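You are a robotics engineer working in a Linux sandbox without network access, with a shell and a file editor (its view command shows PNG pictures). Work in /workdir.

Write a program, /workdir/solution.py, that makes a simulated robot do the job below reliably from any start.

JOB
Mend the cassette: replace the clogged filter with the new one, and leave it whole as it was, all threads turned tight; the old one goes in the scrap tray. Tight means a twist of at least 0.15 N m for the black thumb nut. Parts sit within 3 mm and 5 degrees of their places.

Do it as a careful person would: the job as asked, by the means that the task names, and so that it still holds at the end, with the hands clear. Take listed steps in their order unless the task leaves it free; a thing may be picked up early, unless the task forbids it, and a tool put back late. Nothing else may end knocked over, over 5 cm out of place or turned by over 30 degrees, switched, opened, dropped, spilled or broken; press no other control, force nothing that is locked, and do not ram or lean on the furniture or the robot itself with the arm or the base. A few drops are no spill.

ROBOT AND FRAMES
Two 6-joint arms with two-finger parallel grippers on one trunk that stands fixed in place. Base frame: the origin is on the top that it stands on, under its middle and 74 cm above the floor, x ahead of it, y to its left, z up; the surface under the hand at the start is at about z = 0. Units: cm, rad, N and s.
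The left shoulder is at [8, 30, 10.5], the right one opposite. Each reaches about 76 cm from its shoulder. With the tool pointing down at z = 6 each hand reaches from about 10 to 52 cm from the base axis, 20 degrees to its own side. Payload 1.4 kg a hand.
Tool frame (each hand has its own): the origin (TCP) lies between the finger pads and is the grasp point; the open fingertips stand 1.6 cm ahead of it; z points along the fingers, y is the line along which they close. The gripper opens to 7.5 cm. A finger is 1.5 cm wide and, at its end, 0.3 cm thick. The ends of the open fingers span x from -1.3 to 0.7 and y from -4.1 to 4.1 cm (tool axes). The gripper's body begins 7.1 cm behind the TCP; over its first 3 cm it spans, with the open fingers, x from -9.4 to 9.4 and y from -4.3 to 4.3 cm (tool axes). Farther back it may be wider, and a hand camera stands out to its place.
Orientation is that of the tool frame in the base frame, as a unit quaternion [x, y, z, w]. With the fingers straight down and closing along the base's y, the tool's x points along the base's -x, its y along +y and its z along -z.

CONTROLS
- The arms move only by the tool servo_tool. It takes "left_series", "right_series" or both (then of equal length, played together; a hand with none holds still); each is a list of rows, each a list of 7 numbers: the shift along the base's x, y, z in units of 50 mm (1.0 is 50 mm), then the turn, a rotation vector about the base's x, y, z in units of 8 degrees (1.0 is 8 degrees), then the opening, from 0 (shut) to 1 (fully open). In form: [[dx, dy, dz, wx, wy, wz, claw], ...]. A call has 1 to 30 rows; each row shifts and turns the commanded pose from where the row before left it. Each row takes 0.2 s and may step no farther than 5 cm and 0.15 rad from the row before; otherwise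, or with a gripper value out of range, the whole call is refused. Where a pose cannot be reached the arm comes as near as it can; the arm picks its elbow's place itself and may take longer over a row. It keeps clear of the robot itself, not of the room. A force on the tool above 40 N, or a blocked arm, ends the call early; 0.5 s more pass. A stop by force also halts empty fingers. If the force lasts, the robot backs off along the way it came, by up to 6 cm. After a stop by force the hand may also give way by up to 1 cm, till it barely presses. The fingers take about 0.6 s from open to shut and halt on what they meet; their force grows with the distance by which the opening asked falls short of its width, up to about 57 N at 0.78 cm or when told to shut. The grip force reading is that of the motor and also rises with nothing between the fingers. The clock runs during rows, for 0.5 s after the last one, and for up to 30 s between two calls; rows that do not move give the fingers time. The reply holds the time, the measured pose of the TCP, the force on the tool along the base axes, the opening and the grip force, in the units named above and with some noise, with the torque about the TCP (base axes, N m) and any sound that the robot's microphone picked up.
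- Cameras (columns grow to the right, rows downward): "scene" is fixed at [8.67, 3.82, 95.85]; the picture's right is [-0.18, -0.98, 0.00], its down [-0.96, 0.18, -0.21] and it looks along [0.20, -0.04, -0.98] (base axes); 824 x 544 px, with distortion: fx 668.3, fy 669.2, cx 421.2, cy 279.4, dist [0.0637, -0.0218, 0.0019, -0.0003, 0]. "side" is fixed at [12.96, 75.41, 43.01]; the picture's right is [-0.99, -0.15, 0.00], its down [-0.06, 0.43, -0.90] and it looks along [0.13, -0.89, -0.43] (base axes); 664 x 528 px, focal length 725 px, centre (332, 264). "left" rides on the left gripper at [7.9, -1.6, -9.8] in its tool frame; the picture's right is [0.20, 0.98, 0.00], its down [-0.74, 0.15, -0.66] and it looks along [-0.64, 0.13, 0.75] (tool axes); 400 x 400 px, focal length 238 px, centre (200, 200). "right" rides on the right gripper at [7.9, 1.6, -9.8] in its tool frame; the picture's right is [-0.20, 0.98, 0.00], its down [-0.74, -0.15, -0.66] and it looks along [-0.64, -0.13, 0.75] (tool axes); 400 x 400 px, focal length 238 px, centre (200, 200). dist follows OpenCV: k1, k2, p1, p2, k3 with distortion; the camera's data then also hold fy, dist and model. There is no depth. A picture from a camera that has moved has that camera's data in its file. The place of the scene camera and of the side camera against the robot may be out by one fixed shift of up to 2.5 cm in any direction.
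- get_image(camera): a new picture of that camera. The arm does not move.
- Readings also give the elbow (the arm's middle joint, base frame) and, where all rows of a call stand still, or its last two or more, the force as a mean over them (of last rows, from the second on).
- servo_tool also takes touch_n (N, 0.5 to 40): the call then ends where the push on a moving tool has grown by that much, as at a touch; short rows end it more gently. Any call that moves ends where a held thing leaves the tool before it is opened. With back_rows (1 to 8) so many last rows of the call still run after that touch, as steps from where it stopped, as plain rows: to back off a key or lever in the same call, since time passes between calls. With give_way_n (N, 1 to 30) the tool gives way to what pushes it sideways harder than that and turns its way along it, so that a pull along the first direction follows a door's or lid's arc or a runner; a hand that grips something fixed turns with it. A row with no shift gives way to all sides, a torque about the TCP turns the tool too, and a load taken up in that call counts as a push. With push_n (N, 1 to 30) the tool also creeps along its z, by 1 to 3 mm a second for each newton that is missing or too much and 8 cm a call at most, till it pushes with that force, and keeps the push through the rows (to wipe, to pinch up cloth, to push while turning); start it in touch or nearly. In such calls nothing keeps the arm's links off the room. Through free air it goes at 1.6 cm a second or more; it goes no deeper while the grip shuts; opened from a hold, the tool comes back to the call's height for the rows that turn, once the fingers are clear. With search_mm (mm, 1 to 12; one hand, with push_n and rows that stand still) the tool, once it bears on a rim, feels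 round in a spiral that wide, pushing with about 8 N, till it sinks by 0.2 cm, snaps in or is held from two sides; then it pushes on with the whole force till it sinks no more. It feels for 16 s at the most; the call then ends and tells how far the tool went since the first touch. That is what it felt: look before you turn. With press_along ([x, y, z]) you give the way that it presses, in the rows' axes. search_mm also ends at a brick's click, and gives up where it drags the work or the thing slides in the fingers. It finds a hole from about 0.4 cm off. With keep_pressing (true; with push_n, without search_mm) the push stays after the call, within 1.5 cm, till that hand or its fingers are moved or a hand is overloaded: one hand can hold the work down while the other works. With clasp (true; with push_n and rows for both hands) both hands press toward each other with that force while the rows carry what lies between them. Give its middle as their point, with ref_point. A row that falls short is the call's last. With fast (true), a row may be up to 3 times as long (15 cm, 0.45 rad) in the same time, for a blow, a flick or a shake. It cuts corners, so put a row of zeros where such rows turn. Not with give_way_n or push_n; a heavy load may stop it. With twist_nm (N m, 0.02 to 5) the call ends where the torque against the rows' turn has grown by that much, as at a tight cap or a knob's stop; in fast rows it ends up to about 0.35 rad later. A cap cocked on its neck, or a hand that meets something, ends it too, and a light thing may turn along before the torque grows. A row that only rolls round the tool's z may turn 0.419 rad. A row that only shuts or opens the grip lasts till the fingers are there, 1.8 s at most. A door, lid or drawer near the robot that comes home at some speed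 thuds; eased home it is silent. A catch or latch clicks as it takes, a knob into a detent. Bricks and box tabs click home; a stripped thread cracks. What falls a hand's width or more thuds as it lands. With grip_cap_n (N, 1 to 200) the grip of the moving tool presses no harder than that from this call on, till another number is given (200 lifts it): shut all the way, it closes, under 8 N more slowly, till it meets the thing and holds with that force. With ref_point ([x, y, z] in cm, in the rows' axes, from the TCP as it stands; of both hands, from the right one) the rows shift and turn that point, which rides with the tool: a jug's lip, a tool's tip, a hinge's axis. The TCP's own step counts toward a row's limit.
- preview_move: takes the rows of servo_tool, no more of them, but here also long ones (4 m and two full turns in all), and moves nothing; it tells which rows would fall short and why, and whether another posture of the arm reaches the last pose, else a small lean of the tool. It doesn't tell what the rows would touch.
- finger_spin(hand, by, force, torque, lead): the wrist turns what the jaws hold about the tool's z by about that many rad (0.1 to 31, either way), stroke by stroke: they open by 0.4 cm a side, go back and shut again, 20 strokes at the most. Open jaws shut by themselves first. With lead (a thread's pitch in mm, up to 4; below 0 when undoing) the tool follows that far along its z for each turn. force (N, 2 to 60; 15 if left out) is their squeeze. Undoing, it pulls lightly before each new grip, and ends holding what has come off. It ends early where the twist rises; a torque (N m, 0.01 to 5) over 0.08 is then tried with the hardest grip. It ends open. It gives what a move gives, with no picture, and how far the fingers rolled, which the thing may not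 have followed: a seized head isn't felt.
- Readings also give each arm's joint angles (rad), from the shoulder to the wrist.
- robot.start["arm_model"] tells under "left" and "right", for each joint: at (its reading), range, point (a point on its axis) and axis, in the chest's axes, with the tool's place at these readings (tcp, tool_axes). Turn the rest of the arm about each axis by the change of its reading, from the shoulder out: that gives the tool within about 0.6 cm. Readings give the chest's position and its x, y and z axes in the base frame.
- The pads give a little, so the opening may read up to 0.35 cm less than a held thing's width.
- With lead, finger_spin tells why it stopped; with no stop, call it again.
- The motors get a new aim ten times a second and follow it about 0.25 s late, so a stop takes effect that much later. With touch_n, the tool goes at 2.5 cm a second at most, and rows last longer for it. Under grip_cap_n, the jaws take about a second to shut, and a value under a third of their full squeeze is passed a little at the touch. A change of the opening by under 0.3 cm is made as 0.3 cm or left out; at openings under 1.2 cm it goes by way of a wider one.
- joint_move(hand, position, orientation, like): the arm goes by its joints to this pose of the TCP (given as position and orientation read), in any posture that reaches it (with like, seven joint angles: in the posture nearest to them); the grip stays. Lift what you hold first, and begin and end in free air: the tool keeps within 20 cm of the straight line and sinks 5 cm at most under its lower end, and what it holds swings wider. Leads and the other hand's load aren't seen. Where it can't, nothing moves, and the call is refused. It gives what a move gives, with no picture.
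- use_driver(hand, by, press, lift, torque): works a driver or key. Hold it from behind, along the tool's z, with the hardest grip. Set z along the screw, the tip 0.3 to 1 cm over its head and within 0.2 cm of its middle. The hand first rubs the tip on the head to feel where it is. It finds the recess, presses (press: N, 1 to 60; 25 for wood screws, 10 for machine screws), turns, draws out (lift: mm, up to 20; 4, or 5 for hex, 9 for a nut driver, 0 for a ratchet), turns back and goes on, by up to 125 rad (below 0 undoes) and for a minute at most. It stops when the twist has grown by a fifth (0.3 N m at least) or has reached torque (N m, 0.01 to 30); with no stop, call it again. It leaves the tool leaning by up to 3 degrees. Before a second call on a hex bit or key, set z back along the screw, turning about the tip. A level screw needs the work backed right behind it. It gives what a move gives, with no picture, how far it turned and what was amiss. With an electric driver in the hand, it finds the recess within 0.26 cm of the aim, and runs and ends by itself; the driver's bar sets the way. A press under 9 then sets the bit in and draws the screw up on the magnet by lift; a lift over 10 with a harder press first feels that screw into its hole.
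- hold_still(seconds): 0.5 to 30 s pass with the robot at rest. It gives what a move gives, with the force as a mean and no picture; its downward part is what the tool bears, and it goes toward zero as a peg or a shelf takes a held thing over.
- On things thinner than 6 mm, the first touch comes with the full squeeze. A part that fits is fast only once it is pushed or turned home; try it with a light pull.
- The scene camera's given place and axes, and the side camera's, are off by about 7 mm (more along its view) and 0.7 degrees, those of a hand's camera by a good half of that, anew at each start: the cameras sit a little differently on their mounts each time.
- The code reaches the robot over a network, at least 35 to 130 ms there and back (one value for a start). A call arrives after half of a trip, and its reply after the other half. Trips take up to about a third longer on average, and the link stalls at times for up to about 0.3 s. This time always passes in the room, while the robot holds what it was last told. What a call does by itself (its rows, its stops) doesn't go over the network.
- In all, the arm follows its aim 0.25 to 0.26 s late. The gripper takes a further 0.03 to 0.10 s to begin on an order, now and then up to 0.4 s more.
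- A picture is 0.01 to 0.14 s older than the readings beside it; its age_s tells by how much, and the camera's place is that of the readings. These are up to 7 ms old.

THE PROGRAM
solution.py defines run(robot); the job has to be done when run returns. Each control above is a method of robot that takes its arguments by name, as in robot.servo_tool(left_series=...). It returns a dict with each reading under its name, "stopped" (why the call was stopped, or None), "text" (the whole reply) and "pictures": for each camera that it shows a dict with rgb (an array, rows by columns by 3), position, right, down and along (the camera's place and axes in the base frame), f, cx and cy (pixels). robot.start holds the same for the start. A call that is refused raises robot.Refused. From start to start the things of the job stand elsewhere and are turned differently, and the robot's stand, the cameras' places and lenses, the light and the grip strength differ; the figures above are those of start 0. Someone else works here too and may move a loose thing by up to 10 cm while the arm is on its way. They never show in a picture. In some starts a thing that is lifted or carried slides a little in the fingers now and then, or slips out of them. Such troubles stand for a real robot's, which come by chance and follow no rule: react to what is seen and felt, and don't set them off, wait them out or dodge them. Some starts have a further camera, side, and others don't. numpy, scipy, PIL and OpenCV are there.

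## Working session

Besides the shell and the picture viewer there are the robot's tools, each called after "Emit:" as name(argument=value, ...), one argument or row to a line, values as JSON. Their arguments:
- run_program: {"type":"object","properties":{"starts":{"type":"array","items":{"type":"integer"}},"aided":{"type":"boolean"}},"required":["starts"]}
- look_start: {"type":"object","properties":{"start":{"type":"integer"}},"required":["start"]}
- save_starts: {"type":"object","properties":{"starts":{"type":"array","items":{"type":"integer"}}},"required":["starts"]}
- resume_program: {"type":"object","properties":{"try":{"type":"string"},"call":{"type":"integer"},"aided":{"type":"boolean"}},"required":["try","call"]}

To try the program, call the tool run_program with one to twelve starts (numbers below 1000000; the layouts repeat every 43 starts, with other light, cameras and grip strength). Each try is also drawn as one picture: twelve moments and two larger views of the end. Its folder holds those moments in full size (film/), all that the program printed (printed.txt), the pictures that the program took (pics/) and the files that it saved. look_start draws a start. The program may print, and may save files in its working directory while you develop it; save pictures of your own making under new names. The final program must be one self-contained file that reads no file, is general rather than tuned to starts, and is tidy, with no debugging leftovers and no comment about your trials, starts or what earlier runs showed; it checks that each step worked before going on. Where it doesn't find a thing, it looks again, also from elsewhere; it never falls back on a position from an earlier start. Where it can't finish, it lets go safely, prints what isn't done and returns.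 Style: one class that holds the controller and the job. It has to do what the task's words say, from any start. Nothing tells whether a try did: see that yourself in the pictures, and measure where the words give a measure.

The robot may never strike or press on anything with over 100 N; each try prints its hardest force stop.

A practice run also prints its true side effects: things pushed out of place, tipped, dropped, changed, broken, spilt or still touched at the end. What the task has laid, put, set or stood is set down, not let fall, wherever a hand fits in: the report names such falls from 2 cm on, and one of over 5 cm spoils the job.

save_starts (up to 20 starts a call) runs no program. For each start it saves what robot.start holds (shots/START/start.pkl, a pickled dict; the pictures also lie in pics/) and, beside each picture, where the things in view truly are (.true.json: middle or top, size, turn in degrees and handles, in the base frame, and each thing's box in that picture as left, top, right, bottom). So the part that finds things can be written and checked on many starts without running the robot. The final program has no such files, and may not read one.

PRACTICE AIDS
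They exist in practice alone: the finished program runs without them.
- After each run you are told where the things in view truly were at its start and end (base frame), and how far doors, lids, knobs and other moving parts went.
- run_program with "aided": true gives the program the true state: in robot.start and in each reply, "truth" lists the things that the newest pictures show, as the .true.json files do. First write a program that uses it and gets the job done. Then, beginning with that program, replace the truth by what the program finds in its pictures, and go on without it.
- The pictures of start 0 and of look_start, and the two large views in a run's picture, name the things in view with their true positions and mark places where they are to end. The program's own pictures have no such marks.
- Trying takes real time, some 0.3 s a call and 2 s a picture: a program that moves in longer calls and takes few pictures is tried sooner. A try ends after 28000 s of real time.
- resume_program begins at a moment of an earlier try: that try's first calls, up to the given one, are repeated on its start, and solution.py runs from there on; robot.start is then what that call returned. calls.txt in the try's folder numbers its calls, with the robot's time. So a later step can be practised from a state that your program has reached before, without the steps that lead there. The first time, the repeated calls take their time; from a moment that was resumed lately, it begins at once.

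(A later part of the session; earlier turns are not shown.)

```bash
cd /workdir; cat v/5find.py v/6plan.py
```

```text
    def spot(self, view, thing, middle, radius):
        """The best fit of a thing around a point, but not onto a like thing that is known there."""
        def fitted(place):
            guess, _, spread = self.expect(view, thing, place)
            fit = self.fit(view, thing, guess, spread + np.diag([1, 1, 0, 0, 0, .07]) ** 2)
            fit.place, fit.score = eye @ fit.pose, fit.share ** 2 * fit.matched.mean() ** .5
            return fit

        eye, yaw = self.eye(view.hand, view.q, view.slack), self.state[thing.slot][2]
        others = [self.state[other.slot][:2] for other in self.loose if other is not thing and other.shape is thing.shape]
        fits = [fitted(place @ flat(0, 0, np.pi * (np.cos(yaw_of(place) - yaw) < 0)))
                for place in self.candidates(view, thing, middle, radius)
                if all(np.linalg.norm(place[:2, 3] - other) > 2 for other in others)]
        best = max(fits, key=lambda fit: fit.score, default=None)
        if best and thing.name == "grille" and best.share > .6:
            fits = [fitted(flat(*best.place[:2, 3], yaw_of(best.place), thing.level) @ pose((slots * SLOT, 0, 0)))
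                    for slots in (-3, -2, -1, 1, 2, 3)]
            best = max([best, *fits], key=lambda fit: fit.share + .05 * fit.matched.mean())
        return best

    def recognise(self, view, thing):
        """Finds a thing in a view and learns from it. Returns how far from its supposed place it was, or None."""
        def convincing(fit):
            return fit and fit.share > .84 and fit.shown.mean() > .35

        before = self.state[thing.slot].copy()
        guess, slope, spread = self.expect(view, thing)
        fit = self.fit(view, thing, guess, spread) if np.trace(spread[:2, :2]) < .3 else None
        if not convincing(fit) or fit.surprise > 40:
            found = self.spot(view, thing, before, 12)
            if not convincing(found):
                return None
            fit = self.fit(view, thing, guess, spread, found.pose)
            if not convincing(fit) or fit.surprise > 25:
                self.suppose(thing, found.place, 3, .3)
                guess, slope, spread = self.expect(view, thing)
                fit = self.fit(view, thing, guess, spread, found.pose)
        self.learn(fit, guess, slope, spread)
        change = self.state[thing.slot] - before
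        return np.hypot(*change[:2]) + abs(wrap(change[2])) * (thing.shape.size[0] - thing.shape.size[1]) / 2

    def see(self, hand, thing):
        return self.recognise(self.photograph(hand), thing)

    def viewpoints(self, hand, place, size):
        """Yields poses of the tool from which its camera shows a thing of this size well, the best first."""
        arm = self.arms[hand]
        points = apply(place, np.mgrid[-1:1:9j, -1:1:3j, 1:2].reshape(3, -1).T * (size[0] / 2 + .7, size[1] / 2 + .7, size[2]))
        hidden, heading, options = cv2.dilate(self.blind_spots(hand), np.ones((9, 9))), yaw_of(-self.tool(hand)), []
        heights = [(CARRY, 0)] if arm.held else [(CARRY + .7, 0), (13, 0), (16, 0), (16, .2)]
        for turn, (z, lean), back, aside in product(np.arange(12) * np.pi / 6 + yaw_of(place), heights,
                                                    (-3, 0, 3, 6, 10, 15), (-6, 0, 6)):
            goal = self.leaning(hand, down(*place[:2, 3], z, turn) @ pose((back, aside, 0)), lean)
            if 12 < goal[0, 3] < (36 if arm.held else 41) and abs(self.roll_for(hand, goal)) < 1.9:
                seen = apply(inverse(goal @ arm.camera), points)
                cells = np.clip(project(arm.lens, seen), 0, len(hidden) - 1).astype(int)
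                unseen = hidden[cells[:, 1], cells[:, 0]].mean()
                if unseen < .5:
                    options.append((unseen + np.linalg.norm(seen, axis=1).mean() / 60
                                    + .03 * abs(wrap(turn - heading)) + .2 * lean, goal))
        for _, goal in sorted(options, key=lambda option: option[0])[:400]:
            if self.room(hand, goal, self.hulls(hand)[2:]) > .05 and self.apart(hand, goal):
                yield goal

    def apart(self, hand, goal):
        """Whether a pose keeps away from the other hand where that one is holding the cassette."""
        other = OTHER[hand]
        return not self.arms[other].clamping or (goal[1, 3] - self.tool(other)[1, 3]) * SIDE[hand] > 12 and np.linalg.norm(
            apply(goal, HAND_OUTLINE)[:, :2] - self.tool(other)[:2, 3], axis=1).min() > 13

    def locate(self, hand, thing, looks=1):
        """Looks at a thing from so many sides. Returns whether it was seen."""
        sides, seen = [], 0
        for _ in range(looks + 2):
            goal = next((goal for goal in self.viewpoints(hand, self.place_of(thing), thing.shape.size)
                         if all(abs(wrap(yaw_of(goal) - side)) > .7 for side in sides)), None)
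            if goal is None or seen >= looks:
                break
            sides.append(yaw_of(goal))
            self.travel(hand, goal)
            off = self.see(hand, thing)
            if off is not None:
                sides, seen = ([], .5) if off > 4 else (sides, int(seen) + 1)
        return seen > 0

    def survey(self):
        """Yields views of all the table that the empty hands can reach, the middle first."""
        for hand in sorted(HANDS, key=lambda hand: self.arms[hand].resting):
            arm = self.arms[hand]
            for bearing, far, roll in ((-.55, 1, 0), (-1.1, 1, 0), (-1.1, 0, 0), (-.5, 0, 0), (0, 0, .1), (0, 0, 1.2),
                                       (0, 1, 1.2), (0, 1, 0), (.6, 1, 0)):
                radius, z, lean = (31, 17, .12) if far else (18, 16, 0)
                upright = flat(*arm.points[0, :2], bearing * SIDE[hand]) @ down(radius, 0, z, roll * SIDE[hand])
                goal = next((goal for goal in (self.leaning(hand, upright, angle) for angle in np.arange(lean, .45, .04))
                             if self.room(hand, goal) > .02), None)
                if goal is not None and not (arm.held or arm.clamping):
                    self.travel(hand, goal)
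                    yield self.photograph(hand)

    def nearer_hands(self, thing):
        return sorted(HANDS, key=lambda hand: -SIDE[hand] * self.state[thing.slot][1])

    def search(self, thing, views):
        """Searches views for a thing and has a closer look at the likeliest places. Returns whether it was found."""
        def verify(fit):
            self.suppose(thing, fit.place, 2, .1)
            return any(self.locate(hand, thing) for hand in self.nearer_hands(thing))

        hints = []
        for view in views:
            eye = self.eye(view.hand, view.q, view.slack)
            fit = self.spot(view, thing, eye[:2, 3] + 17 * eye[:2, 2], 19)
            if fit and fit.share > .93 and fit.score > .65:
                if verify(fit):
                    return True
            elif fit:
                hints.append(fit)
        return any(verify(fit) for fit in sorted(hints, key=lambda fit: -fit.score)[:3])

    def find(self, thing, hand=None):
        """Looks for a thing where it was last, and failing that all over the table."""
        hands = sorted(self.nearer_hands(thing), key=lambda other: other != hand)
        if not (any(self.locate(other, thing) for other in hands) or self.search(thing, self.survey())):
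            raise Trouble(f"the {thing.name} cannot be found")

    # ------------------------------------------------------------ room on the table

    def cassette(self):
        return flat(*self.state[self.stack[-1].slot])

    def stud(self, hand):
        """The place of the stud on a hand's side."""
        place = self.cassette()
        return apply(place, (STUD * SIDE[hand] * np.sign(place[1, 0]), 0, 0))[:2]

    def boxes(self, ignored=None):
        """The corners of the cassette and of the known things around it."""
        boxes = [apply(self.place_of(thing), corners(thing.shape.size)) for thing in self.loose if thing is not ignored]
        return boxes + ([] if ignored is self.stack[0] else [apply(self.cassette(), corners((22.8, 6, STUD_TOP)))])

    def footprints(self, boxes):
        covered = np.zeros(self.votes.shape, np.uint8)
        for box in boxes:
            cv2.fillConvexPoly(covered, cv2.convexHull(np.rint((box[:, :2] - (MAP_X[0], MAP_Y[0])) / CELL).astype(np.int32)), 1)
        return covered

    def colours(self, view):
        """The chroma of the map's cells where a view shows them well and no known thing is in the way."""
        eye, hidden = self.eye(view.hand, view.q, view.slack), view.hidden.astype(np.uint8)
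        for box in self.boxes():
            if (apply(inverse(eye), box)[:, 2] > 1).all():
                hide(hidden, view.picture, apply(inverse(eye), box))
        masked = SimpleNamespace(**{**vars(view), "hidden": cv2.dilate(hidden, np.ones((7, 7))) > 0})
        colours = self.ground(masked, chroma(view.rgb), 0, MAP_X, MAP_Y)
        colours[np.hypot(MAP_X - eye[0, 3], MAP_Y[:, None] - eye[1, 3]) > 1.6 * eye[2, 3]] = np.nan
        return colours

    def vote(self, view, weight=1):
        """Enters into the map where a view shows bare table and where something else."""
        unlike = np.linalg.norm((self.colours(view) - self.arms[view.hand].table_colour) / (.09, .13), axis=2)
        self.votes += weight * (2 * (unlike < 1) - (unlike >= 1))

    def chart(self, views):
        """Maps the bare table, and from it how far to the side each arm may go."""
        self.votes = 1.0 * cv2.dilate(self.footprints(self.boxes()), np.ones((9, 9)))
        for hand, arm in self.arms.items():
            colours = np.vstack([self.colours(view).reshape(-1, 2) for view in views if view.hand == hand])
            bluish = np.abs(colours[:, 1] - np.nanpercentile(colours[:, 1], 80)) < .1
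            arm.table_colour = np.median(colours[bluish], axis=0)
        for view in views:
            self.vote(view)
        bare = MAP_Y[(self.votes > 0).sum(1) * CELL > 8]
        for hand, arm in self.arms.items():
            arm.bound = max(arm.bound, (bare * SIDE[hand]).max() - 3)

    def margins(self, places, size, ignored=None):
        """How far a thing of this size would stay from all else, at each row of x, y and yaw."""
        free = cv2.medianBlur((self.votes > 0).astype(np.uint8), 3) & ~self.footprints(self.boxes(ignored))
        clearance = (cv2.distanceTransform(np.pad(free, 1), cv2.DIST_L2, 5)[1:-1, 1:-1] - .5) * CELL
        along, across = np.mgrid[-.5:.5:15j, -.5:.5:3j].reshape(2, -1) * np.reshape(size[:2], (2, 1))
        x, y, yaw = np.transpose(places)[..., None]
        columns = (x + along * np.cos(yaw) - across * np.sin(yaw) - MAP_X[0]) / CELL
        rows = (y + along * np.sin(yaw) + across * np.cos(yaw) - MAP_Y[0]) / CELL
        return map_coordinates(clearance, [rows, columns], order=1).min(1)

    def reaches(self, points):
        """The distances of points from each arm's base."""
        return {hand: np.linalg.norm(points - arm.points[0, :2], axis=-1) for hand, arm in self.arms.items()}

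    def carrier(self, thing):
        return next((hand for hand, arm in self.arms.items() if arm.held is thing), None)

    def grips(self, thing, hands, depth):
        """Yields ever less handy sets of hands with their poses in the thing's frame."""
        length, hand = thing.shape.size[0], self.carrier(thing)
        if hand:
            yield [(hand, inverse(self.arms[hand].grasp))]
        elif length < 5:
            yield [(hand, down(0, 0, depth, turn)) for hand in hands for turn in np.arange(12) * np.pi / 6]
        else:
            for shift, lean in ((0, 0), (0, .1), (.1, 0), (.1, .1), (.18, .1), (.28, .1), (.28, .25)):
                yield [(hand, down(x * length, 0, depth + .5 * lean, turn) @ pose(turn=(0, pitch, 0)))
                       for hand, turn, x, pitch in product(hands, (0, np.pi), {shift, -shift}, {lean, -lean})]

    def plan(self, thing, targets, hands=HANDS, source=None, depth=None):
        """A hand and a grip that take a thing from where it lies to one of the targets, or None."""
        depth = TIP + (.25 if thing.shape.size[2] < 1.5 else .45) if depth is None else depth
        sources = [source] if source is not None else [] if self.carrier(thing) else [self.place_of(thing)]
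        for grips in self.grips(thing, hands, depth):
            options = []
            for (hand, grip), target in product(grips, targets):
                goals = [place @ grip for place in (*sources, target)]
                roll = max(abs(self.roll_for(hand, goal)) for goal in goals)
                far = max(self.reaches(goal[:2, 3])[hand] for goal in goals)
                room = min(self.room(hand, raised(goal, rise)) for goal in goals for rise in (0, 3)) if roll < 2 and far < 54 else -1
                if room > .04:
                    options.append(SimpleNamespace(hand=hand, grip=grip, target=target, merit=min(room, .2) - far / 150 - roll / 50))
            if options:
                return max(options, key=lambda option: option.merit)
        return None

    def parking_place(self, thing, hands=HANDS, onward=(), least=1.2):
        """A bare place to which one of the hands can carry a thing, and from which it can go onward; or None."""
        hand, size = self.carrier(thing), thing.shape.size
        now = self.tool(hand) @ self.arms[hand].grasp if hand else self.place_of(thing)
        here, hands = np.r_[now[:2, 3], yaw_of(now)], [hand] if hand else hands
        turns = np.arange(-7, 8) * np.pi / 15 if size[0] > 5 else np.zeros(1)
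        places = np.array(list(product(np.arange(12, 39), np.arange(-60, 61), here[2] + turns)))
        reach = np.min([self.reaches(places[:, :2])[hand] for hand in hands], axis=0)
        places, reach = (values[(15 < reach) & (reach < 39)] for values in (places, reach))
        margins = self.margins(places, size, thing)
        cost = (np.maximum(4 - margins, 0) ** 2 + np.maximum(reach - 35, 0) + np.maximum(19 - np.hypot(*places[:, :2].T), 0)
                + .5 * np.abs(places[:, 2] - here[2]) + .1 * (np.linalg.norm(places[:, :2] - here[:2], axis=1) if size[0] > 5 else reach))
        cost[margins < least] = np.inf
        for _ in range(60):
            if cost.min() == np.inf:
                break
            best = places[cost.argmin()]
            if self.plan(thing, [flat(*best)], hands) and (not onward or self.plan_empty_handed(thing, onward, flat(*best))):
                return flat(*best)
            cost[np.linalg.norm((places - best) * (1, 1, 5), axis=1) < 3] = np.inf
        return None

    def plan_empty_handed(self, thing, targets, source):
        return self.plan(SimpleNamespace(**vars(thing)), targets, source=source)

    def way_is_clear(self, start, end):
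        """Whether the cassette can slide straight from one x, y and yaw to another."""
        margins = self.margins(np.linspace(start, end, 25), (22.8, 6), self.stack[0])
        return margins.min() > min(1.0, margins[0] - .3, margins[-1] - .3)

    def work_place(self):
        """The x, y and yaw at which both hands get at the cassette with ease: where it is, if that will do."""
        grille = self.stack[-1]
        here = self.state[grille.slot].copy()
        places = np.vstack([here, np.mgrid[16:35, -14:15, .6:2.6:.1].reshape(3, -1).T])
        places[:, 2] = here[2] + wrap(places[:, 2] - here[2], np.pi)
        along = np.c_[np.cos(places[:, 2]), np.sin(places[:, 2])] * np.sign(np.sin(places[:, 2:]))
        excess = [12 * (np.abs(along[:, 0]) - .5), 2 * (3 - self.margins(places, (22.8, 6), self.stack[0])),
                  np.min(list(self.reaches(places[:, :2]).values()), axis=0) - 36]
        for hand in HANDS:
            studs = places[:, :2] + along * STUD * SIDE[hand]
            excess += [self.reaches(studs)[hand] - 34, 21 - self.reaches(studs)[hand], 21 - np.linalg.norm(studs, axis=1)]
        cost = (np.maximum(excess, 0) ** 2).sum(0) + .05 * np.linalg.norm((places - here) * (1, 1, 8), axis=1)
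        cost[0] -= 5
        for i in np.argsort(cost)[:1500]:
            if i == 0 or self.way_is_clear(here, places[i]) and self.plan(grille, [flat(*places[i], grille.level)], depth=.3):
                return places[i]
        raise Trouble("there is no room to work on the cassette")
```

```bash
cd /workdir; cat v/7hand.py v/8nuts.py v/9job.py
```

```text
    # ------------------------------------------------------------ handling things

    def persist(self, step, *arguments, tries=5):
        """Does a step, and begins it again from a fresh look when it goes wrong."""
        for left in reversed(range(tries)):
            try:
                return step(*arguments)
            except Trouble as trouble:
                if not left:
                    raise
                print(f"Trying again: {trouble}.")

    def lose(self, hand):
        """Notes that the load has left the fingers."""
        arm = self.arms[hand]
        thing, arm.held = arm.held, None
        self.lay(thing, at_height(self.tool(hand) @ arm.grasp, 0), 3, .3)
        raise Trouble(f"the {thing.name} slipped out of the {hand} hand")

    def lay(self, thing, place, cm=.3, rad=.02):
        """Notes that a thing now lies about on its own."""
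        self.suppose(thing, place, cm, rad)
        thing.level = place[2, 3]
        self.loose = [other for other in self.loose if other is not thing] + [thing]

    def descend(self, hand, goal, step=.2):
        """Goes gently down to a pose. Returns how far above it the tool stays."""
        count = 1 + int(np.linalg.norm(goal[:3, 3] - self.tool(hand)[:3, 3]) / step)
        self.wiggle(hand, list(np.linspace(self.arms[hand].q, self.line(hand, goal)[-1], count + 1)[1:]))
        return self.tool(hand)[2, 3] - goal[2, 3]

    def approach(self, hand, thing, aim):
        """Brings the open hand over the pose that aim() gives, and makes sure that the thing is still there."""
        self.set_gap(hand, 7.5)
        for _ in range(3):
            over = self.overhead(hand, aim())
            if over is None:
                raise Trouble(f"the {hand} hand cannot get over the {thing.name}")
            self.travel(hand, over)
            off = self.see(hand, thing)
            if off is None:
                self.find(thing, hand)
            if off is None or off > 3:
                break
            if off < .8:
                return
        raise Trouble(f"the {thing.name} was not where it had been")

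    def grasp(self, hand, goal, width, force):
        """Comes down around something of this width and closes on it."""
        self.set_gap(hand, max(width + 1.2, 4))
        self.move(hand, raised(goal, 2))
        self.settle(hand, raised(goal, 1.5), .2)
        if self.descend(hand, goal, .4) < .3 and self.settle(hand, goal, .15) < .4:
            if abs(self.set_gap(hand, 0, force) - width + .1) < .4:
                return
        self.let_go(hand, width)
        raise Trouble(f"the {hand} hand did not get its grip")

    def let_go(self, hand, width):
        """Opens the fingers a little and lifts them clear."""
        arm = self.arms[hand]
        arm.held, arm.clamping, arm.lag = None, False, np.zeros(6)
        self.set_gap(hand, max(width + 1.0, 4))
        self.move(hand, raised(self.tool(hand), 2.2), .8)
        self.move(hand, self.overhead(hand, self.tool(hand)))
        self.set_gap(hand, 7.5)

    def take(self, thing, targets, hands=HANDS):
        """Takes a thing so that it can go to one of the targets, by way of the table if need be. Returns the plan."""
        plan = self.plan(thing, targets, hands)
        if plan is None:
            self.park(thing, onward=targets)
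            plan = self.plan(thing, targets, hands)
        if plan is None:
            raise Trouble(f"the {thing.name} cannot be brought to its place")
        hand, arm = plan.hand, self.arms[plan.hand]
        if arm.held is not thing:
            self.approach(hand, thing, lambda: self.place_of(thing) @ plan.grip)
            goal = self.place_of(thing) @ plan.grip
            self.grasp(hand, goal, thing.shape.size[1], GRIP)
            self.lift(hand, thing, plan.grip)
        return plan

    def lift(self, hand, thing, grip):
        """Lifts a gripped thing straight off the cassette or the table."""
        arm, place = self.arms[hand], self.place_of(thing)
        rise = STUD_TOP + .6 - thing.level if thing is self.stack[-1] else 2
        if thing is self.stack[-1]:
            self.stack.pop()
            self.suppose(self.stack[-1], place, .3, .02)
        self.loose = [other for other in self.loose if other is not thing]
        arm.held, arm.grasp = thing, inverse(grip)
        top = raised(place @ grip, rise)
        self.move(hand, top if self.room(hand, top) > 0 else self.overhead(hand, top), .5)
        self.move(hand, self.overhead(hand, top))
        if not self.photograph(hand).load_seen:
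            print(f"The {thing.name} is felt in the fingers but not seen well.")

    def set_down(self, hand, place):
        arm = self.arms[hand]
        thing = arm.held
        self.travel(hand, self.overhead(hand, place @ inverse(arm.grasp)))
        self.photograph(hand)
        goal = place @ inverse(arm.grasp)
        self.move(hand, raised(goal, max(3.5 - place[2, 3], 1.5)))
        self.settle(hand, raised(goal, max(3.2 - place[2, 3], 1.2)), .25)
        if self.descend(hand, raised(goal, -.15), .4) > .6:
            self.move(hand, self.overhead(hand, goal))
            raise Trouble(f"something is under the {thing.name}")
        self.lay(thing, at_height(self.tool(hand) @ arm.grasp, place[2, 3]))
        self.let_go(hand, thing.shape.size[1])

    def park(self, thing, hands=HANDS, onward=()):
        """Lays a thing on a bare part of the table; where room is short, the screen goes on the grille."""
        grille = self.things["grille"]
        may_stack = thing.name == "screen" and any(other is grille for other in self.loose) and not onward
        place = self.parking_place(thing, hands, onward, 2.4 if may_stack else 1.2)
        if place is None and not may_stack:
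            raise Trouble(f"there is no room to put the {thing.name} down")
        if place is None:
            hand = self.take(thing, [raised(self.place_of(grille), .8)]).hand
            self.find(grille, hand)
            place = raised(self.place_of(grille), .8)
        else:
            hand = self.take(thing, [place], hands).hand
            for goal in islice(self.viewpoints(hand, place, thing.shape.size), 1):
                self.travel(hand, goal)
                self.vote(self.photograph(hand), 8)
            if self.margins([[*place[:2, 3], yaw_of(place)]], thing.shape.size)[0] < .7:
                raise Trouble(f"the place meant for the {thing.name} is not free")
        self.set_down(hand, place)

    def stir(self, hand, goal):
        """Rubs the load round and round on what it rests on, until it sinks. Returns whether it did."""
        arm = self.arms[hand]
        for inner, outer in ((.05, .2), (.2, .35)):
            path, q = [], arm.q
            for i, radius in enumerate(np.linspace(inner, outer, 22)):
                q = self.joints_for(hand, pose((radius * np.cos(i * .6), radius * np.sin(i * .6), 0)) @ goal, q)
                path.append(q)
            self.wiggle(hand, path + [self.joints_for(hand, goal, q)])
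            if self.sunk(hand, goal):
                return True
        return False

    def sunk(self, hand, goal):
        """Whether both ends of the load have come down as far as they would with the tool at the goal."""
        arm = self.arms[hand]
        meant = goal @ arm.grasp
        self.photograph(hand)
        ends = np.outer((-1, 1), (arm.held.shape.size[0] / 2 - 1.3, 0, 0))
        return (apply(self.tool(hand) @ arm.grasp, ends) - apply(meant, ends))[:, 2].max() < .25

    def guide_home(self, hand, seat, entry):
        """Lowers the load into a seat whose guides it meets at the height entry above it."""
        arm = self.arms[hand]
        self.travel(hand, raised(seat @ inverse(arm.grasp), entry + 1.2))
        self.photograph(hand)
        goal = seat @ inverse(arm.grasp)
        self.settle(hand, raised(goal, entry + .35), .08)
        for height in (entry - .5, -.1) if entry > 1 else (0,):
            self.descend(hand, raised(goal, height))
            if not (self.sunk(hand, raised(goal, max(height, 0))) or self.stir(hand, raised(goal, height))):
                self.move(hand, raised(goal, entry + 1.2), .5)
                raise Trouble(f"the {arm.held.name} did not go home")
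            goal = seat @ inverse(arm.grasp)

    def build_in(self, thing):
        """Puts the next layer into the cassette."""
        below, level = self.stack[-1], SEATS[thing.name]
        turns = [flat(0, 0, turn, level) for turn in ((0, np.pi) if "filter" in thing.name else (0,))]
        plan = self.take(thing, [self.cassette() @ turn for turn in turns])
        turn = min(turns, key=lambda turn: np.abs(self.cassette() @ turn - plan.target).sum())
        if not self.locate(plan.hand, below, 2):
            self.find(below)
        seat = self.cassette() @ turn
        self.guide_home(plan.hand, seat, (SEATS["screen"] if "filter" in thing.name else STUD_TOP) - level)
        self.let_go(plan.hand, thing.shape.size[1])
        thing.level = level
        self.suppose(thing, self.cassette(), .25, .015)
        self.stack.append(thing)

    def discard(self, thing):
        tray = self.things["tray"]

        def targets():
            return [self.place_of(tray) @ flat(0, 0, turn, .4) for turn in (0, np.pi)]

        self.find(tray, self.take(thing, targets()).hand)
        plan = self.take(thing, targets())
        self.set_down(plan.hand, plan.target)

    def shift_cassette(self, end):
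        """Slides the cassette to an x, y and yaw, just skimming the table."""
        grille = self.stack[-1]
        plan = self.plan(grille, [flat(*end, grille.level)], depth=.3)
        if plan is None:
            raise Trouble("the cassette cannot be moved")
        hand, arm = plan.hand, self.arms[plan.hand]
        self.approach(hand, grille, lambda: self.place_of(grille) @ plan.grip)
        start = self.state[grille.slot].copy()
        self.grasp(hand, self.place_of(grille) @ plan.grip, 5.6, 40)
        path = [arm.q]
        for place in np.linspace(start, end, 3 + int(np.linalg.norm((end - start) * (1, 1, 11)) / .8)):
            path.append(self.joints_for(hand, flat(*place, grille.level + .4) @ plan.grip, path[-1]))
            if path[-1] is None:
                path.pop()
                break
        self.follow(hand, path[1:])
        self.descend(hand, at_height(self.tool(hand), grille.level + plan.grip[2, 3] - .1))
        self.suppose(grille, self.tool(hand) @ inverse(plan.grip), .6, .05)
        self.let_go(hand, 5.6)
        self.find(grille, hand)
        if np.linalg.norm((self.state[grille.slot] - end) * (1, 1, 10)) > 1.5:
            raise Trouble("the cassette did not get to its place")

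    # ------------------------------------------------------------ the thumb nuts

    def at_stud(self, hand, roll, z=NUT_GRIP):
        """The hand's pose at the stud on its side; the roll counts from the arm's own direction."""
        x, y = self.stud(hand)
        bearing = np.arctan2(y - self.arms[hand].points[0, 1], x - self.arms[hand].points[0, 0])
        return down(x, y, z, bearing + roll)

    def roll_at_stud(self, hand):
        return wrap(yaw_of(self.tool(hand)) - yaw_of(self.at_stud(hand, 0)))

    def arc(self, hand, start, end, z, step=.14):
        """Joint angles that turn the hand about its stud, as far as they can."""
        path, limits = [self.arms[hand].q], self.arms[hand].limits
        for roll in np.linspace(start, end, 2 + int(abs(end - start) / step))[1:]:
            q = self.joints_for(hand, self.at_stud(hand, roll, z + (roll - start) * PITCH / (2 * np.pi)), path[-1])
            if q is None or min((q - limits[:, 0]).min(), (limits[:, 1] - q).min()) < .05:
                break
            path.append(q)
        return path[1:]

    def stroke_range(self, hand):
        """The least and the greatest roll to which the hand can turn where it now is, at its stud."""
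        now, z, rolls = self.roll_at_stud(hand), self.tool(hand)[2, 3], []
        for way in (-1, 1):
            path = self.arc(hand, now, now + way * 3.9, z)
            free = self.passable(hand, path) if path else 0
            clear = [self.room(hand, self.tool(hand, q)) > 0 for q in path[:free]] + [False]
            rolls.append(now + way * 3.9 / 28 * (clear.index(False) - (free < len(path))))
        if rolls[1] - rolls[0] < 1:
            raise Trouble(f"the {hand} hand has no room to turn its nut")
        return rolls

    def clamp(self, hand, width):
        """Holds the cassette still by the nut or the bare stud on a hand's side, with the wrist turned away."""
        if self.arms[hand].clamping:
            return
        outward = self.stud(hand) - self.cassette()[:2, 3]
        best = wrap(np.arctan2(outward[1], outward[0]) - yaw_of(-self.at_stud(hand, 0)))
        rolls = [roll for roll in np.arange(-1.9, 1.95, .1) if self.room(hand, self.at_stud(hand, roll, CARRY)) > .08]
        if not rolls:
            raise Trouble(f"the {hand} hand cannot reach the cassette")
        roll = min(rolls, key=lambda roll: abs(roll - best))
        self.approach(hand, self.stack[-1], lambda: self.at_stud(hand, roll))
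        self.grasp(hand, self.at_stud(hand, roll), width, 10)
        self.arms[hand].clamping, self.arms[hand].lag = True, np.zeros(6)
        self.suppose(self.stack[-1], self.cassette(), .2, .015)

    def turn_to(self, hand, roll, z, **options):
        """Turns the hand about its stud. Returns by how much it truly turned."""
        start = self.roll_at_stud(hand)
        path = self.arc(hand, start, roll, z, .42 if self.arms[hand].gap else .28)
        if path:
            self.follow(hand, path, **options)
        return self.roll_at_stud(hand) - start

    def unscrew(self, hand, other_width):
        """Takes off the nut on a hand's side, and ends holding it."""
        nut, grille = self.things[hand + " nut"], self.stack[-1]
        self.clamp(OTHER[hand], other_width)
        self.approach(hand, grille, lambda: self.at_stud(hand, 0))
        self.grasp(hand, self.at_stud(hand, 0, NUT_GRIP + self.undone[hand] * PITCH / (2 * np.pi)), 2.6, 30 if self.undone[hand] else 200)
        low, high = self.stroke_range(hand)
        needed = max(THREAD + 3, self.undone[hand] + 6)
        for _ in range(60):
            z = NUT_GRIP + min(self.undone[hand], THREAD) * PITCH / (2 * np.pi)
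            self.undone[hand] += self.turn_to(hand, high, z, fast=True)
            if self.undone[hand] > needed:
                break
            self.set_gap(hand, 4.2)
            self.turn_to(hand, max(low, high - 1 - needed + self.undone[hand]), z, fast=True)
            if abs(self.set_gap(hand, 0, 30) - 2.5) > .4:
                self.let_go(hand, 2.6)
                raise Trouble(f"the {hand} hand lost its nut")
        self.set_gap(hand, 4.2)
        self.turn_to(hand, 0, z, fast=True)
        seat = self.at_stud(hand, 0, z)
        self.settle(hand, seat, .1)
        self.set_gap(hand, 0, GRIP)
        self.move(hand, raised(seat, 2), .4)
        self.arms[hand].held, self.arms[hand].grasp = nut, inverse(down(0, 0, NUT_GRIP - SEATS["nut"], 0))
        view = self.photograph(hand)
        guess, _, spread = self.expect(view, grille)
        fit = self.fit(view, grille, guess, spread)
        if fit.share < .84 or not view.load_seen:
            self.arms[hand].held = None
            self.descend(hand, seat)
            self.let_go(hand, 2.6)
            raise Trouble(f"the {nut.name} has not come off")

    def twist(self, hand):
        return self.reading[hand + "_wrist_torque"][2]

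    def screw_on(self, hand, other_width):
        """Puts the nut on a hand's side on its stud, runs it down and tightens it."""
        nut, grille = self.things[hand + " nut"], self.stack[-1]
        start = SEATS["nut"] + THREAD * PITCH / (2 * np.pi)
        self.clamp(OTHER[hand], other_width)
        targets = [self.at_stud(hand, 0, start) @ inverse(down(0, 0, 0, turn)) for turn in np.arange(12) * np.pi / 6]
        self.take(nut, targets, [hand])
        if not self.locate(hand, grille, 2):
            raise Trouble("the cassette was not where it had been")
        self.guide_home(hand, self.at_stud(hand, 0, start) @ inverse(down(0, 0, 0, 0)) @ flat(0, 0, yaw_of(inverse(down(0, 0, 0, 0)) @ inverse(self.arms[hand].grasp)) * 0
                        + yaw_of(down(0, 0, 0, 0) @ self.arms[hand].grasp)), STUD_TOP - start)
        self.arms[hand].held = None
        low, high = self.stroke_range(hand)
        done = 0
        for _ in range(60):
            z = NUT_GRIP + max(THREAD - done, 0) * PITCH / (2 * np.pi)
            done -= self.turn_to(hand, low, z - .1, fast=True, twist_nm=.25)
            self.note(hand, done)
            if abs(self.twist(hand)) > .3 or self.reading["stopped"] or done > 60:
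                break
            self.set_gap(hand, 4.2)
            self.turn_to(hand, high, z, fast=True)
            self.set_gap(hand, 0, 30)

    # ------------------------------------------------------------ the job

    def get_to_know_the_table(self):
        grille = self.stack[-1]
        if not self.search(grille, self.survey()):
            raise Trouble("the cassette cannot be found")
        for hand in self.nearer_hands(grille):
            self.locate(hand, grille, 3)
        self.anchor(grille)
        views = list(self.survey())
        self.chart(views)
        for thing in (self.things["new filter"], self.things["tray"]):
            if not (self.search(thing, views) or self.search(thing, self.survey())):
                raise Trouble(f"the {thing.name} cannot be found")
            self.lay(thing, self.place_of(thing))
        self.chart(views)

    def make_ready(self):
        """Brings the cassette to where both hands get at it."""
        grille = self.stack[-1]
        self.find(grille)
        place = self.work_place()
        if not np.allclose(place, self.state[grille.slot]):
            self.shift_cassette(place)
        for hand in HANDS:
            self.locate(hand, grille, 3)
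```

```bash
cd /workdir/v; cat dev.py x8.py mk.sh ed.py lib.py ov.py cl.py; nproc; free -g
```

```text
import pickle, time
np.set_printoptions(precision=2,suppress=True,linewidth=200)
_out=open('dbg.txt','a')
def dbg(*a):
    _out.write(' '.join(('%.2f'%v if isinstance(v,(float,np.floating)) else str(v)) for v in a)+'\n');_out.flush()
print=lambda *a: dbg('PRINT',*a)
D6=np.array([1,1,1,57.3,57.3,57.3])
def xyt(T): return np.r_[T[:3,3],np.degrees(yaw_of(T))]
class Spy:
    def __init__(s,r): s.r=r;s.start=r.start;s.log=[];s.Refused=r.Refused;s.truth={};s.note(r.start);s.n=0
    def note(s,o):
        for t in o.get('truth',[]):
            if 'centre' in t and 'nut' not in t['name']: s.truth[t['name']]=t
        nuts=[t for t in o.get('truth',[]) if 'nut' in t['name']]
        if nuts: s.truth['nuts']=nuts
    def __getattr__(s,n):
        def f(**k):
            o=getattr(s.r,n)(**k);s.log.append((n,'',k,o));s.note(o);s.n+=n!='preview_move'
            odd={a:b for a,b in o.items() if n=='servo_tool' and (a=='stopped' and b or 'sound' in a or 'heard' in a or 'reach' in a or 'leant' in a)}
            if odd: dbg('   !!',s.n,o['time_s'],odd)
            return o
        return f
def fmt(a):
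    if isinstance(a,SimpleNamespace): return getattr(a,'name',None) or (a.hand+' '+str(xyt(a.grip)) if hasattr(a,'grip') else 'view')
    if isinstance(a,np.ndarray): return str(xyt(a) if a.shape==(4,4) else a)
    if isinstance(a,(float,np.floating)): return '%.2f'%a
    return str(a) if isinstance(a,(str,int,bool,np.bool_)) or a is None else '..'
class Dev(CassetteJob):
    def __init__(s,robot):
        s.views=[];s.spy=Spy(robot);s.depth=0
        if RESUME is None: CassetteJob.__init__(s,s.spy)
        else:
            import glob
            d=pickle.load(open(glob.glob(f'/workdir/runs/{RESUME[0]}/marks.pkl')[0],'rb'))[RESUME[1]]
            s.__dict__.update(d['job']);s.robot=s.spy;s.spy.n=d['n'];s.depth=0
            for n,t in s.things.items(): t.shape=SHAPES[n]
        s.marks={}
    def mark(s,name):
        d={k:v for k,v in s.__dict__.items() if k not in('robot','spy','views','marks')}
        for t in s.things.values(): t.shape=None
        s.marks[name]=dict(job=pickle.loads(pickle.dumps(d)),n=s.spy.n);dbg('MARK',name,'call',s.spy.n,'t',s.reading['time_s'],'cpu',time.process_time(),time.strftime('%H:%M:%S'))
        for n,t in s.things.items(): t.shape=SHAPES[n]
    def photograph(s,h):
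        g=s.arms[h].grasp if s.arms[h].held else None
        v=CassetteJob.photograph(s,h)
        if g is not None: dbg(' '*s.depth+'  grasp',len(s.views),v.load_seen,difference(inverse(g)@s.arms[h].grasp,np.eye(4))*D6)
        s.views.append(dict(n=s.spy.n,hand=h,picture=v.picture,hidden=v.hidden,gap=s.reading[h+'_finger_gap'],eye=s.eye(h),tool=s.tool(h),q=v.q,slack=v.slack,state=s.state.copy(),truth=dict(s.spy.truth),grasp=s.arms[h].grasp,held=s.arms[h].held and s.arms[h].held.name,levels={n:t.level for n,t in s.things.items()}))
        return v
    def learn(s,fit,guess,slope,spread):
        dbg(' '*s.depth+'  learn',len(s.views)-1,'shown',fit.shown.mean(),'share',fit.share,'u %.0f'%fit.surprise,difference(inverse(guess)@fit.pose,np.eye(4))*D6)
        CassetteJob.learn(s,fit,guess,slope,spread)
    def note(s,h,*a): s.show(h,' '.join(map(fmt,a)))
    def show(s,h,tag=''):
        o=s.reading;T=s.tool(h)
        dbg(' '*s.depth,tag,'t',o['time_s'],T[:3,3],'tilt',np.degrees(T[:2,2]),'head %.1f'%np.degrees(yaw_of(-T)),'F',np.array(o[h+'_contact_force']),'T',np.array(o[h+'_wrist_torque']),'gap',o[h+'_finger_gap'],o[h+'_finger_force'])
    def tr(s,*names):
        T=s.spy.truth
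        dbg('    truth',[(t['name'][:5],*t['centre'],t['yaw'],t['tilt']) for n in names for k in T if n in k for t in (T[k] if k=='nuts' else [T[k]])])
    def save(s):
        pickle.dump(s.marks,open('marks.pkl','wb'));pickle.dump(s.views,open('views.pkl','wb'))
        pickle.dump([(n,k,{a:b for a,b in o.items() if a not in('pictures','text','truth')}) for n,_,k,o in s.spy.log],open('calls.pkl','wb'))
def traced(name,enter):
    def f(s,*a,**k):
        head=' '*s.depth+name+' '+' '.join(map(fmt,a))
        if enter: dbg(head,'@',s.spy.n,s.reading['time_s'])
        s.depth+=1
        try: r=getattr(CassetteJob,name)(s,*a,**k)
        finally: s.depth-=1
        if not enter: dbg(head,'->',fmt(r) if not isinstance(r,list) else np.array(r))
        return r
    setattr(Dev,name,f)
for n in 'search find locate take grasp set_down park guide_home build_in discard shift_cassette clamp unscrew screw_on stir'.split(): traced(n,True)
for n in 'recognise settle descend sunk parking_place work_place stroke_range'.split(): traced(n,False)
def run(robot):
    x=Dev(robot)
    try: exp(x)
    except Exception:
        import traceback;dbg(traceback.format_exc())
    finally: x.save()
RESUME=('025_start0','ready')
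def exp(x):
    th=x.things;x.anchor(th['grille'])
    for h,w in(('left',2.6),('right',.6)):
        x.persist(x.unscrew,h,w,tries=1);x.mark('off '+h);x.let_go(OTHER[h],w)
        x.persist(x.park,th[h+' nut'],[h],tries=2);x.mark('parked '+h)
    for n in('grille','screen'): x.persist(x.park,th[n],tries=2);x.mark(n)
    x.persist(x.discard,th['clogged filter'],tries=2);x.mark('discarded')
    for n in('new filter','screen','grille'): x.persist(x.build_in,th[n],tries=2);x.tr(n,'frame');x.mark('in '+n)
#!/bin/bash
cd /workdir/v; cat [0-9]*.py dev.py x0.py $1 > ../solution.py; python3 -m py_compile ../solution.py
def sub(f,a,b):
    s=open('/workdir/v/'+f).read();assert s.count(a)==1,(f,s.count(a),a);open('/workdir/v/'+f,'w').write(s.replace(a,b))
def cut(f,a,b,new):
    s=open('/workdir/v/'+f).read();i=s.index(a);j=len(s) if b is None else s.index(b,i);open('/workdir/v/'+f,'w').write(s[:i]+new+s[j:])
import pickle,time,sys,glob,os
sys.path.append('/workdir/w')
from mont import mont
exec(''.join(open('/workdir/v/'+f).read() for f in sorted(os.listdir('/workdir/v')) if f[0].isdigit() and f.endswith('.py')))
np.set_printoptions(precision=2,suppress=True,linewidth=200)
class Fake:
    class Refused(Exception): pass
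def job(s):
    r=Fake();r.start=pickle.load(open(f'/workdir/shots/{s}/start.pkl','rb'));return CassetteJob(r)
def views(run): return pickle.load(open(glob.glob(f'/workdir/runs/{run}/views.pkl')[0],'rb'))
from t12 import *
def overlay(x,v,n,T=None,spread=None,crop=None,k=2):
    w=V2(v);g=x.things[n];x.state=v['state'].copy();g.level=v['levels'][n]
    if T is None: T=inverse(v['eye'])@x.place_of(g)
    f=x.fit(w,g,T,np.diag([.15,.15,.05,.005,.005,.01])**2 if spread is None else spread)
    im=cv2.resize(w.rgb[...,::-1],None,fx=k,fy=k,interpolation=cv2.INTER_CUBIC)
    pts=project(w.picture,apply(f.pose,outline(g.shape.edges,inverse(f.pose)[:3,3])[0]))*k+(k-1)/2
    for p,sh,m in zip(pts,f.shown,f.matched): cv2.circle(im,tuple(np.rint(p).astype(int)),2 if sh else 1,(255,200,0) if not sh else (0,255,0) if m else (0,0,255),-1)
    print(n,'shown %.2f share %.2f'%(f.shown.mean(),f.share),f.change*[1,1,1,57,57,57])
    return im[:290*k] if crop is None else im[crop[1]*k:crop[3]*k,crop[0]*k:crop[2]*k]
def inhand(x,v,n,**k):
    x.arms[v['hand']].held=None;x.reading=dict(x.reading);x.reading[v['hand']+'_finger_gap']=v['gap']
    v=dict(v,hidden=x.blind_spots(v['hand'],False)>0)
    return overlay(x,v,n,inverse(v['eye'])@v['tool']@v['grasp'],**k)
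from lib import *
run,a,b,h=sys.argv[1],int(sys.argv[2]),int(sys.argv[3]),sys.argv[4]
x=job(int(run.split('start')[1])%43);C=[c for c in pickle.load(open(f'/workdir/runs/{run}/calls.pkl','rb')) if c[0]!='preview_move']
V=views(run);off=int(sys.argv[5]) if len(sys.argv)>5 else 0
for i,(n,k,o) in enumerate(C,1+off):
    if n=="servo_tool": x.take_reading(o)
    if a<=i<=b and n=='servo_tool':
        x.state=([v for v in V if v['n']<=i] or V)[-1]['state'];T=x.tool(h)
        print(i,o['time_s'],len(k.get(h+'_series',[])),T[:3,3],np.degrees(T[:2,2]).round(1),'%.0f'%np.degrees(yaw_of(-T)),'F',np.array(o[h+'_contact_force']).round(),'Tz',o[h+'_wrist_torque'][2],'gap',o[h+'_finger_gap'],o[h+'_finger_force'],o['stopped'] or '')
2
               total        used        free      shared  buff/cache   available
Mem:               3           0           3           0           0           3
Swap:              0           0           0
```

```bash
cd /workdir; ls -t w | head -60; ls runs; grep -n "twist_nm" -r w/*.py | head -20
```

```text
a.png
e12.py
t8.py
t7.py
cal.pkl
t6.py
e11.py
mk.sh
base4.py
e10.py
e9.py
m0.png
e8.py
base3.py
e7.py
e6.py
e5.py
e4.py
vis0.py
t5.py
e3.py
base2.py
fing.pkl
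fing.py
t4.py
e2.py
t3.py
t2.py
t1.py
e1.py
base.py
kin.py
m1.png
sum2.py
mont.py
sum.txt
sum.py
004_start0
005_start24
005_start26
005_start41
005_start7
006_start0
007_start0
008_start0
009_start0
010_start0
011_start0
012_start0
013_start0
014_start0
014_start33
014_start37
015_start0
016_start0
017_start0
018_start0
019_start0
020_start0
021_start0
021_start37
022_start0
023_start0
023_start37
024_start12
024_start2
024_start21
024_start23
024_start39
024_start7
025_start0
025_start21
026_start0
```

```bash
cd /workdir; cat runs/026_start0/dbg.txt | cut -c1-170 | tail -120
```

```text
     learn 11 shown 0.90 share 1.00 u 6 [-0.09  0.06  0.08 -0.1   0.15  0.45]
  recognise view grille -> 0.07
  grasp left [26.9   0.34  5.3  68.03] 5.60 20 @ 247 482.00
   settle left [26.9   0.34  6.8  68.03] 0.20 -> 0.14
   descend left [26.9   0.34  5.3  68.03] 0.40 -> 0.00
   settle left [26.9   0.34  5.3  68.03] 0.15 -> 0.07
    grasp 12 True [-0.08 -0.05  0.06 -0.27  0.35  0.14]
   grasp 13 True [-0.    0.    0.   -0.1   0.02 -0.02]
 set_down left [16.   12.    0.   91.85] @ 260 503.70
    grasp 14 True [ 0.01 -0.   -0.   -0.01 -0.01  0.04]
  settle left [15.96 12.07  4.94 91.69] 0.25 -> 0.12
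  descend left [15.96 12.07  1.59 91.69] 0.40 -> 0.09
MARK grille call 270 t 521.40 cpu 3.43 20:14:29
park screen @ 270 521.40
 parking_place screen .. .. 2.40 -> [ 38.   -35.     0.    -3.97]
 take screen .. .. @ 270 521.40
     learn 15 shown 0.88 share 0.99 u 3 [-0.12  0.05  0.06 -0.07  0.16  0.24]
  recognise view screen -> 0.13
  grasp right [  26.83    0.27    4.5  -111.76] 5.60 20 @ 274 529.40
   settle right [  26.83    0.27    6.   -111.76] 0.20 -> 0.19
   descend right [  26.83    0.27    4.5  -111.76] 0.40 -> 0.00
   settle right [  26.83    0.27    4.5  -111.76] 0.15 -> 0.09
    grasp 16 True [-0.09  0.02  0.02 -0.28  0.34  0.25]
   grasp 17 True [ 0.   -0.01  0.01 -0.29  0.09 -0.1 ]
 set_down right [ 38.   -35.     0.    -3.97] @ 285 547.80
    grasp 18 True [-0.   -0.    0.01  0.68  0.05  0.01]
  settle right [ 38.08 -35.01   4.95 175.87] 0.25 -> 0.15
  descend right [ 38.08 -35.01   1.6  175.87] 0.40 -> 0.33
MARK screen call 295 t 563.20 cpu 4.00 20:15:15
discard clogged filter @ 295 563.20
 take clogged filter .. @ 295 563.20
     learn 19 shown 0.97 share 0.96 u 2 [-0.05 -0.   -0.01 -0.01  0.22  0.12]
  recognise view clogged filter -> 0.02
  grasp right [  26.84    0.27    3.1  -111.67] 5 20 @ 298 568.40
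   settle right [  26.84    0.27    4.6  -111.67] 0.20 -> 0.11
   descend right [  26.84    0.27    3.1  -111.67] 0.40 -> -0.02
   settle right [  26.84    0.27    3.1  -111.67] 0.15 -> 0.11
    grasp 20 True [-0.01  0.01  0.04 -0.2   0.3  -0.07]
 find tray right @ 308 585.70
  locate right tray @ 308 585.70
     grasp 21 True [ 0.02  0.02  0.05  0.04 -0.64  0.19]
      learn 21 shown 0.56 share 1.00 u 0 [ 0.07  0.04 -0.03 -0.04 -0.01  0.32]
   recognise view tray -> 0.10
 take clogged filter .. @ 310 589.00
 set_down right [ 33.28 -22.21   0.4   -3.88] @ 310 589.00
    grasp 22 True [-0.02 -0.01 -0.02  0.2   0.48 -0.24]
  settle right [ 33.29 -22.23   5.13 176.23] 0.25 -> 0.23
  descend right [ 33.29 -22.23   2.18 176.23] 0.40 -> 0.24
MARK discarded call 319 t 605.10 cpu 4.43 20:15:53
build_in new filter @ 319 605.10
 take new filter .. @ 319 605.10
     learn 23 shown 0.87 share 1.00 u 1 [-0.27 -0.02  0.05 -0.04 -0.06  0.3 ]
  recognise view new filter -> 0.28
  grasp left [  31.34   24.38    2.   -150.14] 5 20 @ 323 609.70
   settle left [  31.34   24.38    3.5  -150.14] 0.20 -> 0.17
   descend left [  31.34   24.38    2.   -150.14] 0.40 -> 0.09
   settle left [  31.34   24.38    2.   -150.14] 0.15 -> 0.11
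    grasp 24 True [ 0.04  0.03 -0.06 -0.08  0.09 -0.03]
 locate left frame 2 @ 332 624.00
    grasp 25 True [-0.    0.01 -0.01  0.41  0.18  0.08]
     learn 25 shown 0.71 share 0.95 u 5 [ 0.05 -0.   -0.13  0.02 -0.08 -0.15]
  recognise view frame -> 0.06
 guide_home left [  26.88    0.29    1.1  -111.8 ] 1.60 @ 334 627.40
    grasp 26 True [ 0.    0.01 -0.02  0.25  0.01  0.06]
  settle left [26.87  0.34  5.14 68.09] 0.08 -> 0.07
  descend left [26.87  0.34  4.29 68.09] -> 0.09
     grasp 27 True [ 0.01  0.    0.01  0.32 -0.32 -0.07]
  sunk left [26.87  0.34  4.29 68.09] -> True
  descend left [26.88  0.33  3.07 68.16] -> 0.27
     grasp 28 True [-0.01  0.01 -0.01  0.13  0.39  0.04]
  sunk left [26.88  0.33  3.17 68.16] -> True
    truth [('new f', 27.2, 0.2, 1.9, 68.0, 0), ('casse', 27.3, 0.2, 2.8, -112.0, 0)]
MARK in new filter call 349 t 653.50 cpu 5.02 20:16:38
build_in screen @ 349 653.50
 take screen .. @ 349 653.50
     learn 29 shown 0.89 share 0.99 u 8 [-0.07 -0.05  0.23 -0.38 -0.23 -0.04]
  recognise view screen -> 0.09
  grasp right [ 37.94 -34.98   1.8  175.93] 5.60 20 @ 353 660.80
   settle right [ 37.94 -34.98   3.3  175.93] 0.20 -> 0.18
   descend right [ 37.94 -34.98   1.8  175.93] 0.40 -> 0.08
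   settle right [ 37.94 -34.98   1.8  175.93] 0.15 -> 0.13
    grasp 30 True [ 0.22  0.01  0.04 -0.48 -0.29  0.02]
 locate right new filter 2 @ 362 675.00
    grasp 31 True [ 0.   -0.   -0.02  0.46  0.29 -0.04]
     learn 31 shown 0.57 share 1.00 u 3 [ 0.04  0.08 -0.05 -0.27 -0.06 -0.06]
  recognise view new filter -> 0.08
    grasp 32 True [ 0.    0.01  0.01  0.24 -0.11  0.16]
     learn 32 shown 0.58 share 1.00 u 14 [-0.18 -0.06 -0.01  0.08  0.09  0.06]
  recognise view new filter -> 0.06
 guide_home right [26.83  0.34  2.7  67.71] 2.90 @ 367 683.90
   !! 368 685.90 {'stopped': 'stopped in row 4 (right hand): the held thing left the tool; the commanded pose is now the measured one'}
PRINT Trying again: the screen slipped out of the right hand.
build_in screen @ 368 685.90
 take screen .. @ 368 685.90
     learn 33 shown 0.80 share 0.99 u 4 [-0.4  -5.79 -0.02  0.01  0.04  7.99]
  recognise view screen -> 7.00
Traceback (most recent call last):
  File "solution.py", line 1334, in run
    try: exp(x)
         ~~~^^^
  File "solution.py", line 1346, in exp
    for n in('new filter','screen','grille'): x.persist(x.build_in,th[n],tries=2);x.tr(n,'frame');x.mark('in '+n)
                                              ~~~~~~~~~^^^^^^^^^^^^^^^^^^^^^^^^^^
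  File "solution.py", line 903, in persist
    return step(*arguments)
  File "solution.py", line 1325, in f
    try: r=getattr(CassetteJob,name)(s,*a,**k)
           ~~~~~~~~~~~~~~~~~~~~~~~~~^^^^^^^^^^
  File "solution.py", line 1069, in build_in
    plan = self.take(thing, [self.cassette() @ turn for turn in turns])
  File "solution.py", line 1325, in f
    try: r=getattr(CassetteJob,name)(s,*a,**k)
           ~~~~~~~~~~~~~~~~~~~~~~~~~^^^^^^^^^^
  File "solution.py", line 975, in take
    self.approach(hand, thing, lambda: self.place_of(thing) @ plan.grip)
    ~~~~~~~~~~~~~^^^^^^^^^^^^^^^^^^^^^^^^^^^^^^^^^^^^^^^^^^^^^^^^^^^^^^^
  File "solution.py", line 943, in approach
    raise Trouble(f"the {thing.name} was not where it had been")
<run_path>.Trouble: the screen was not where it had been
```

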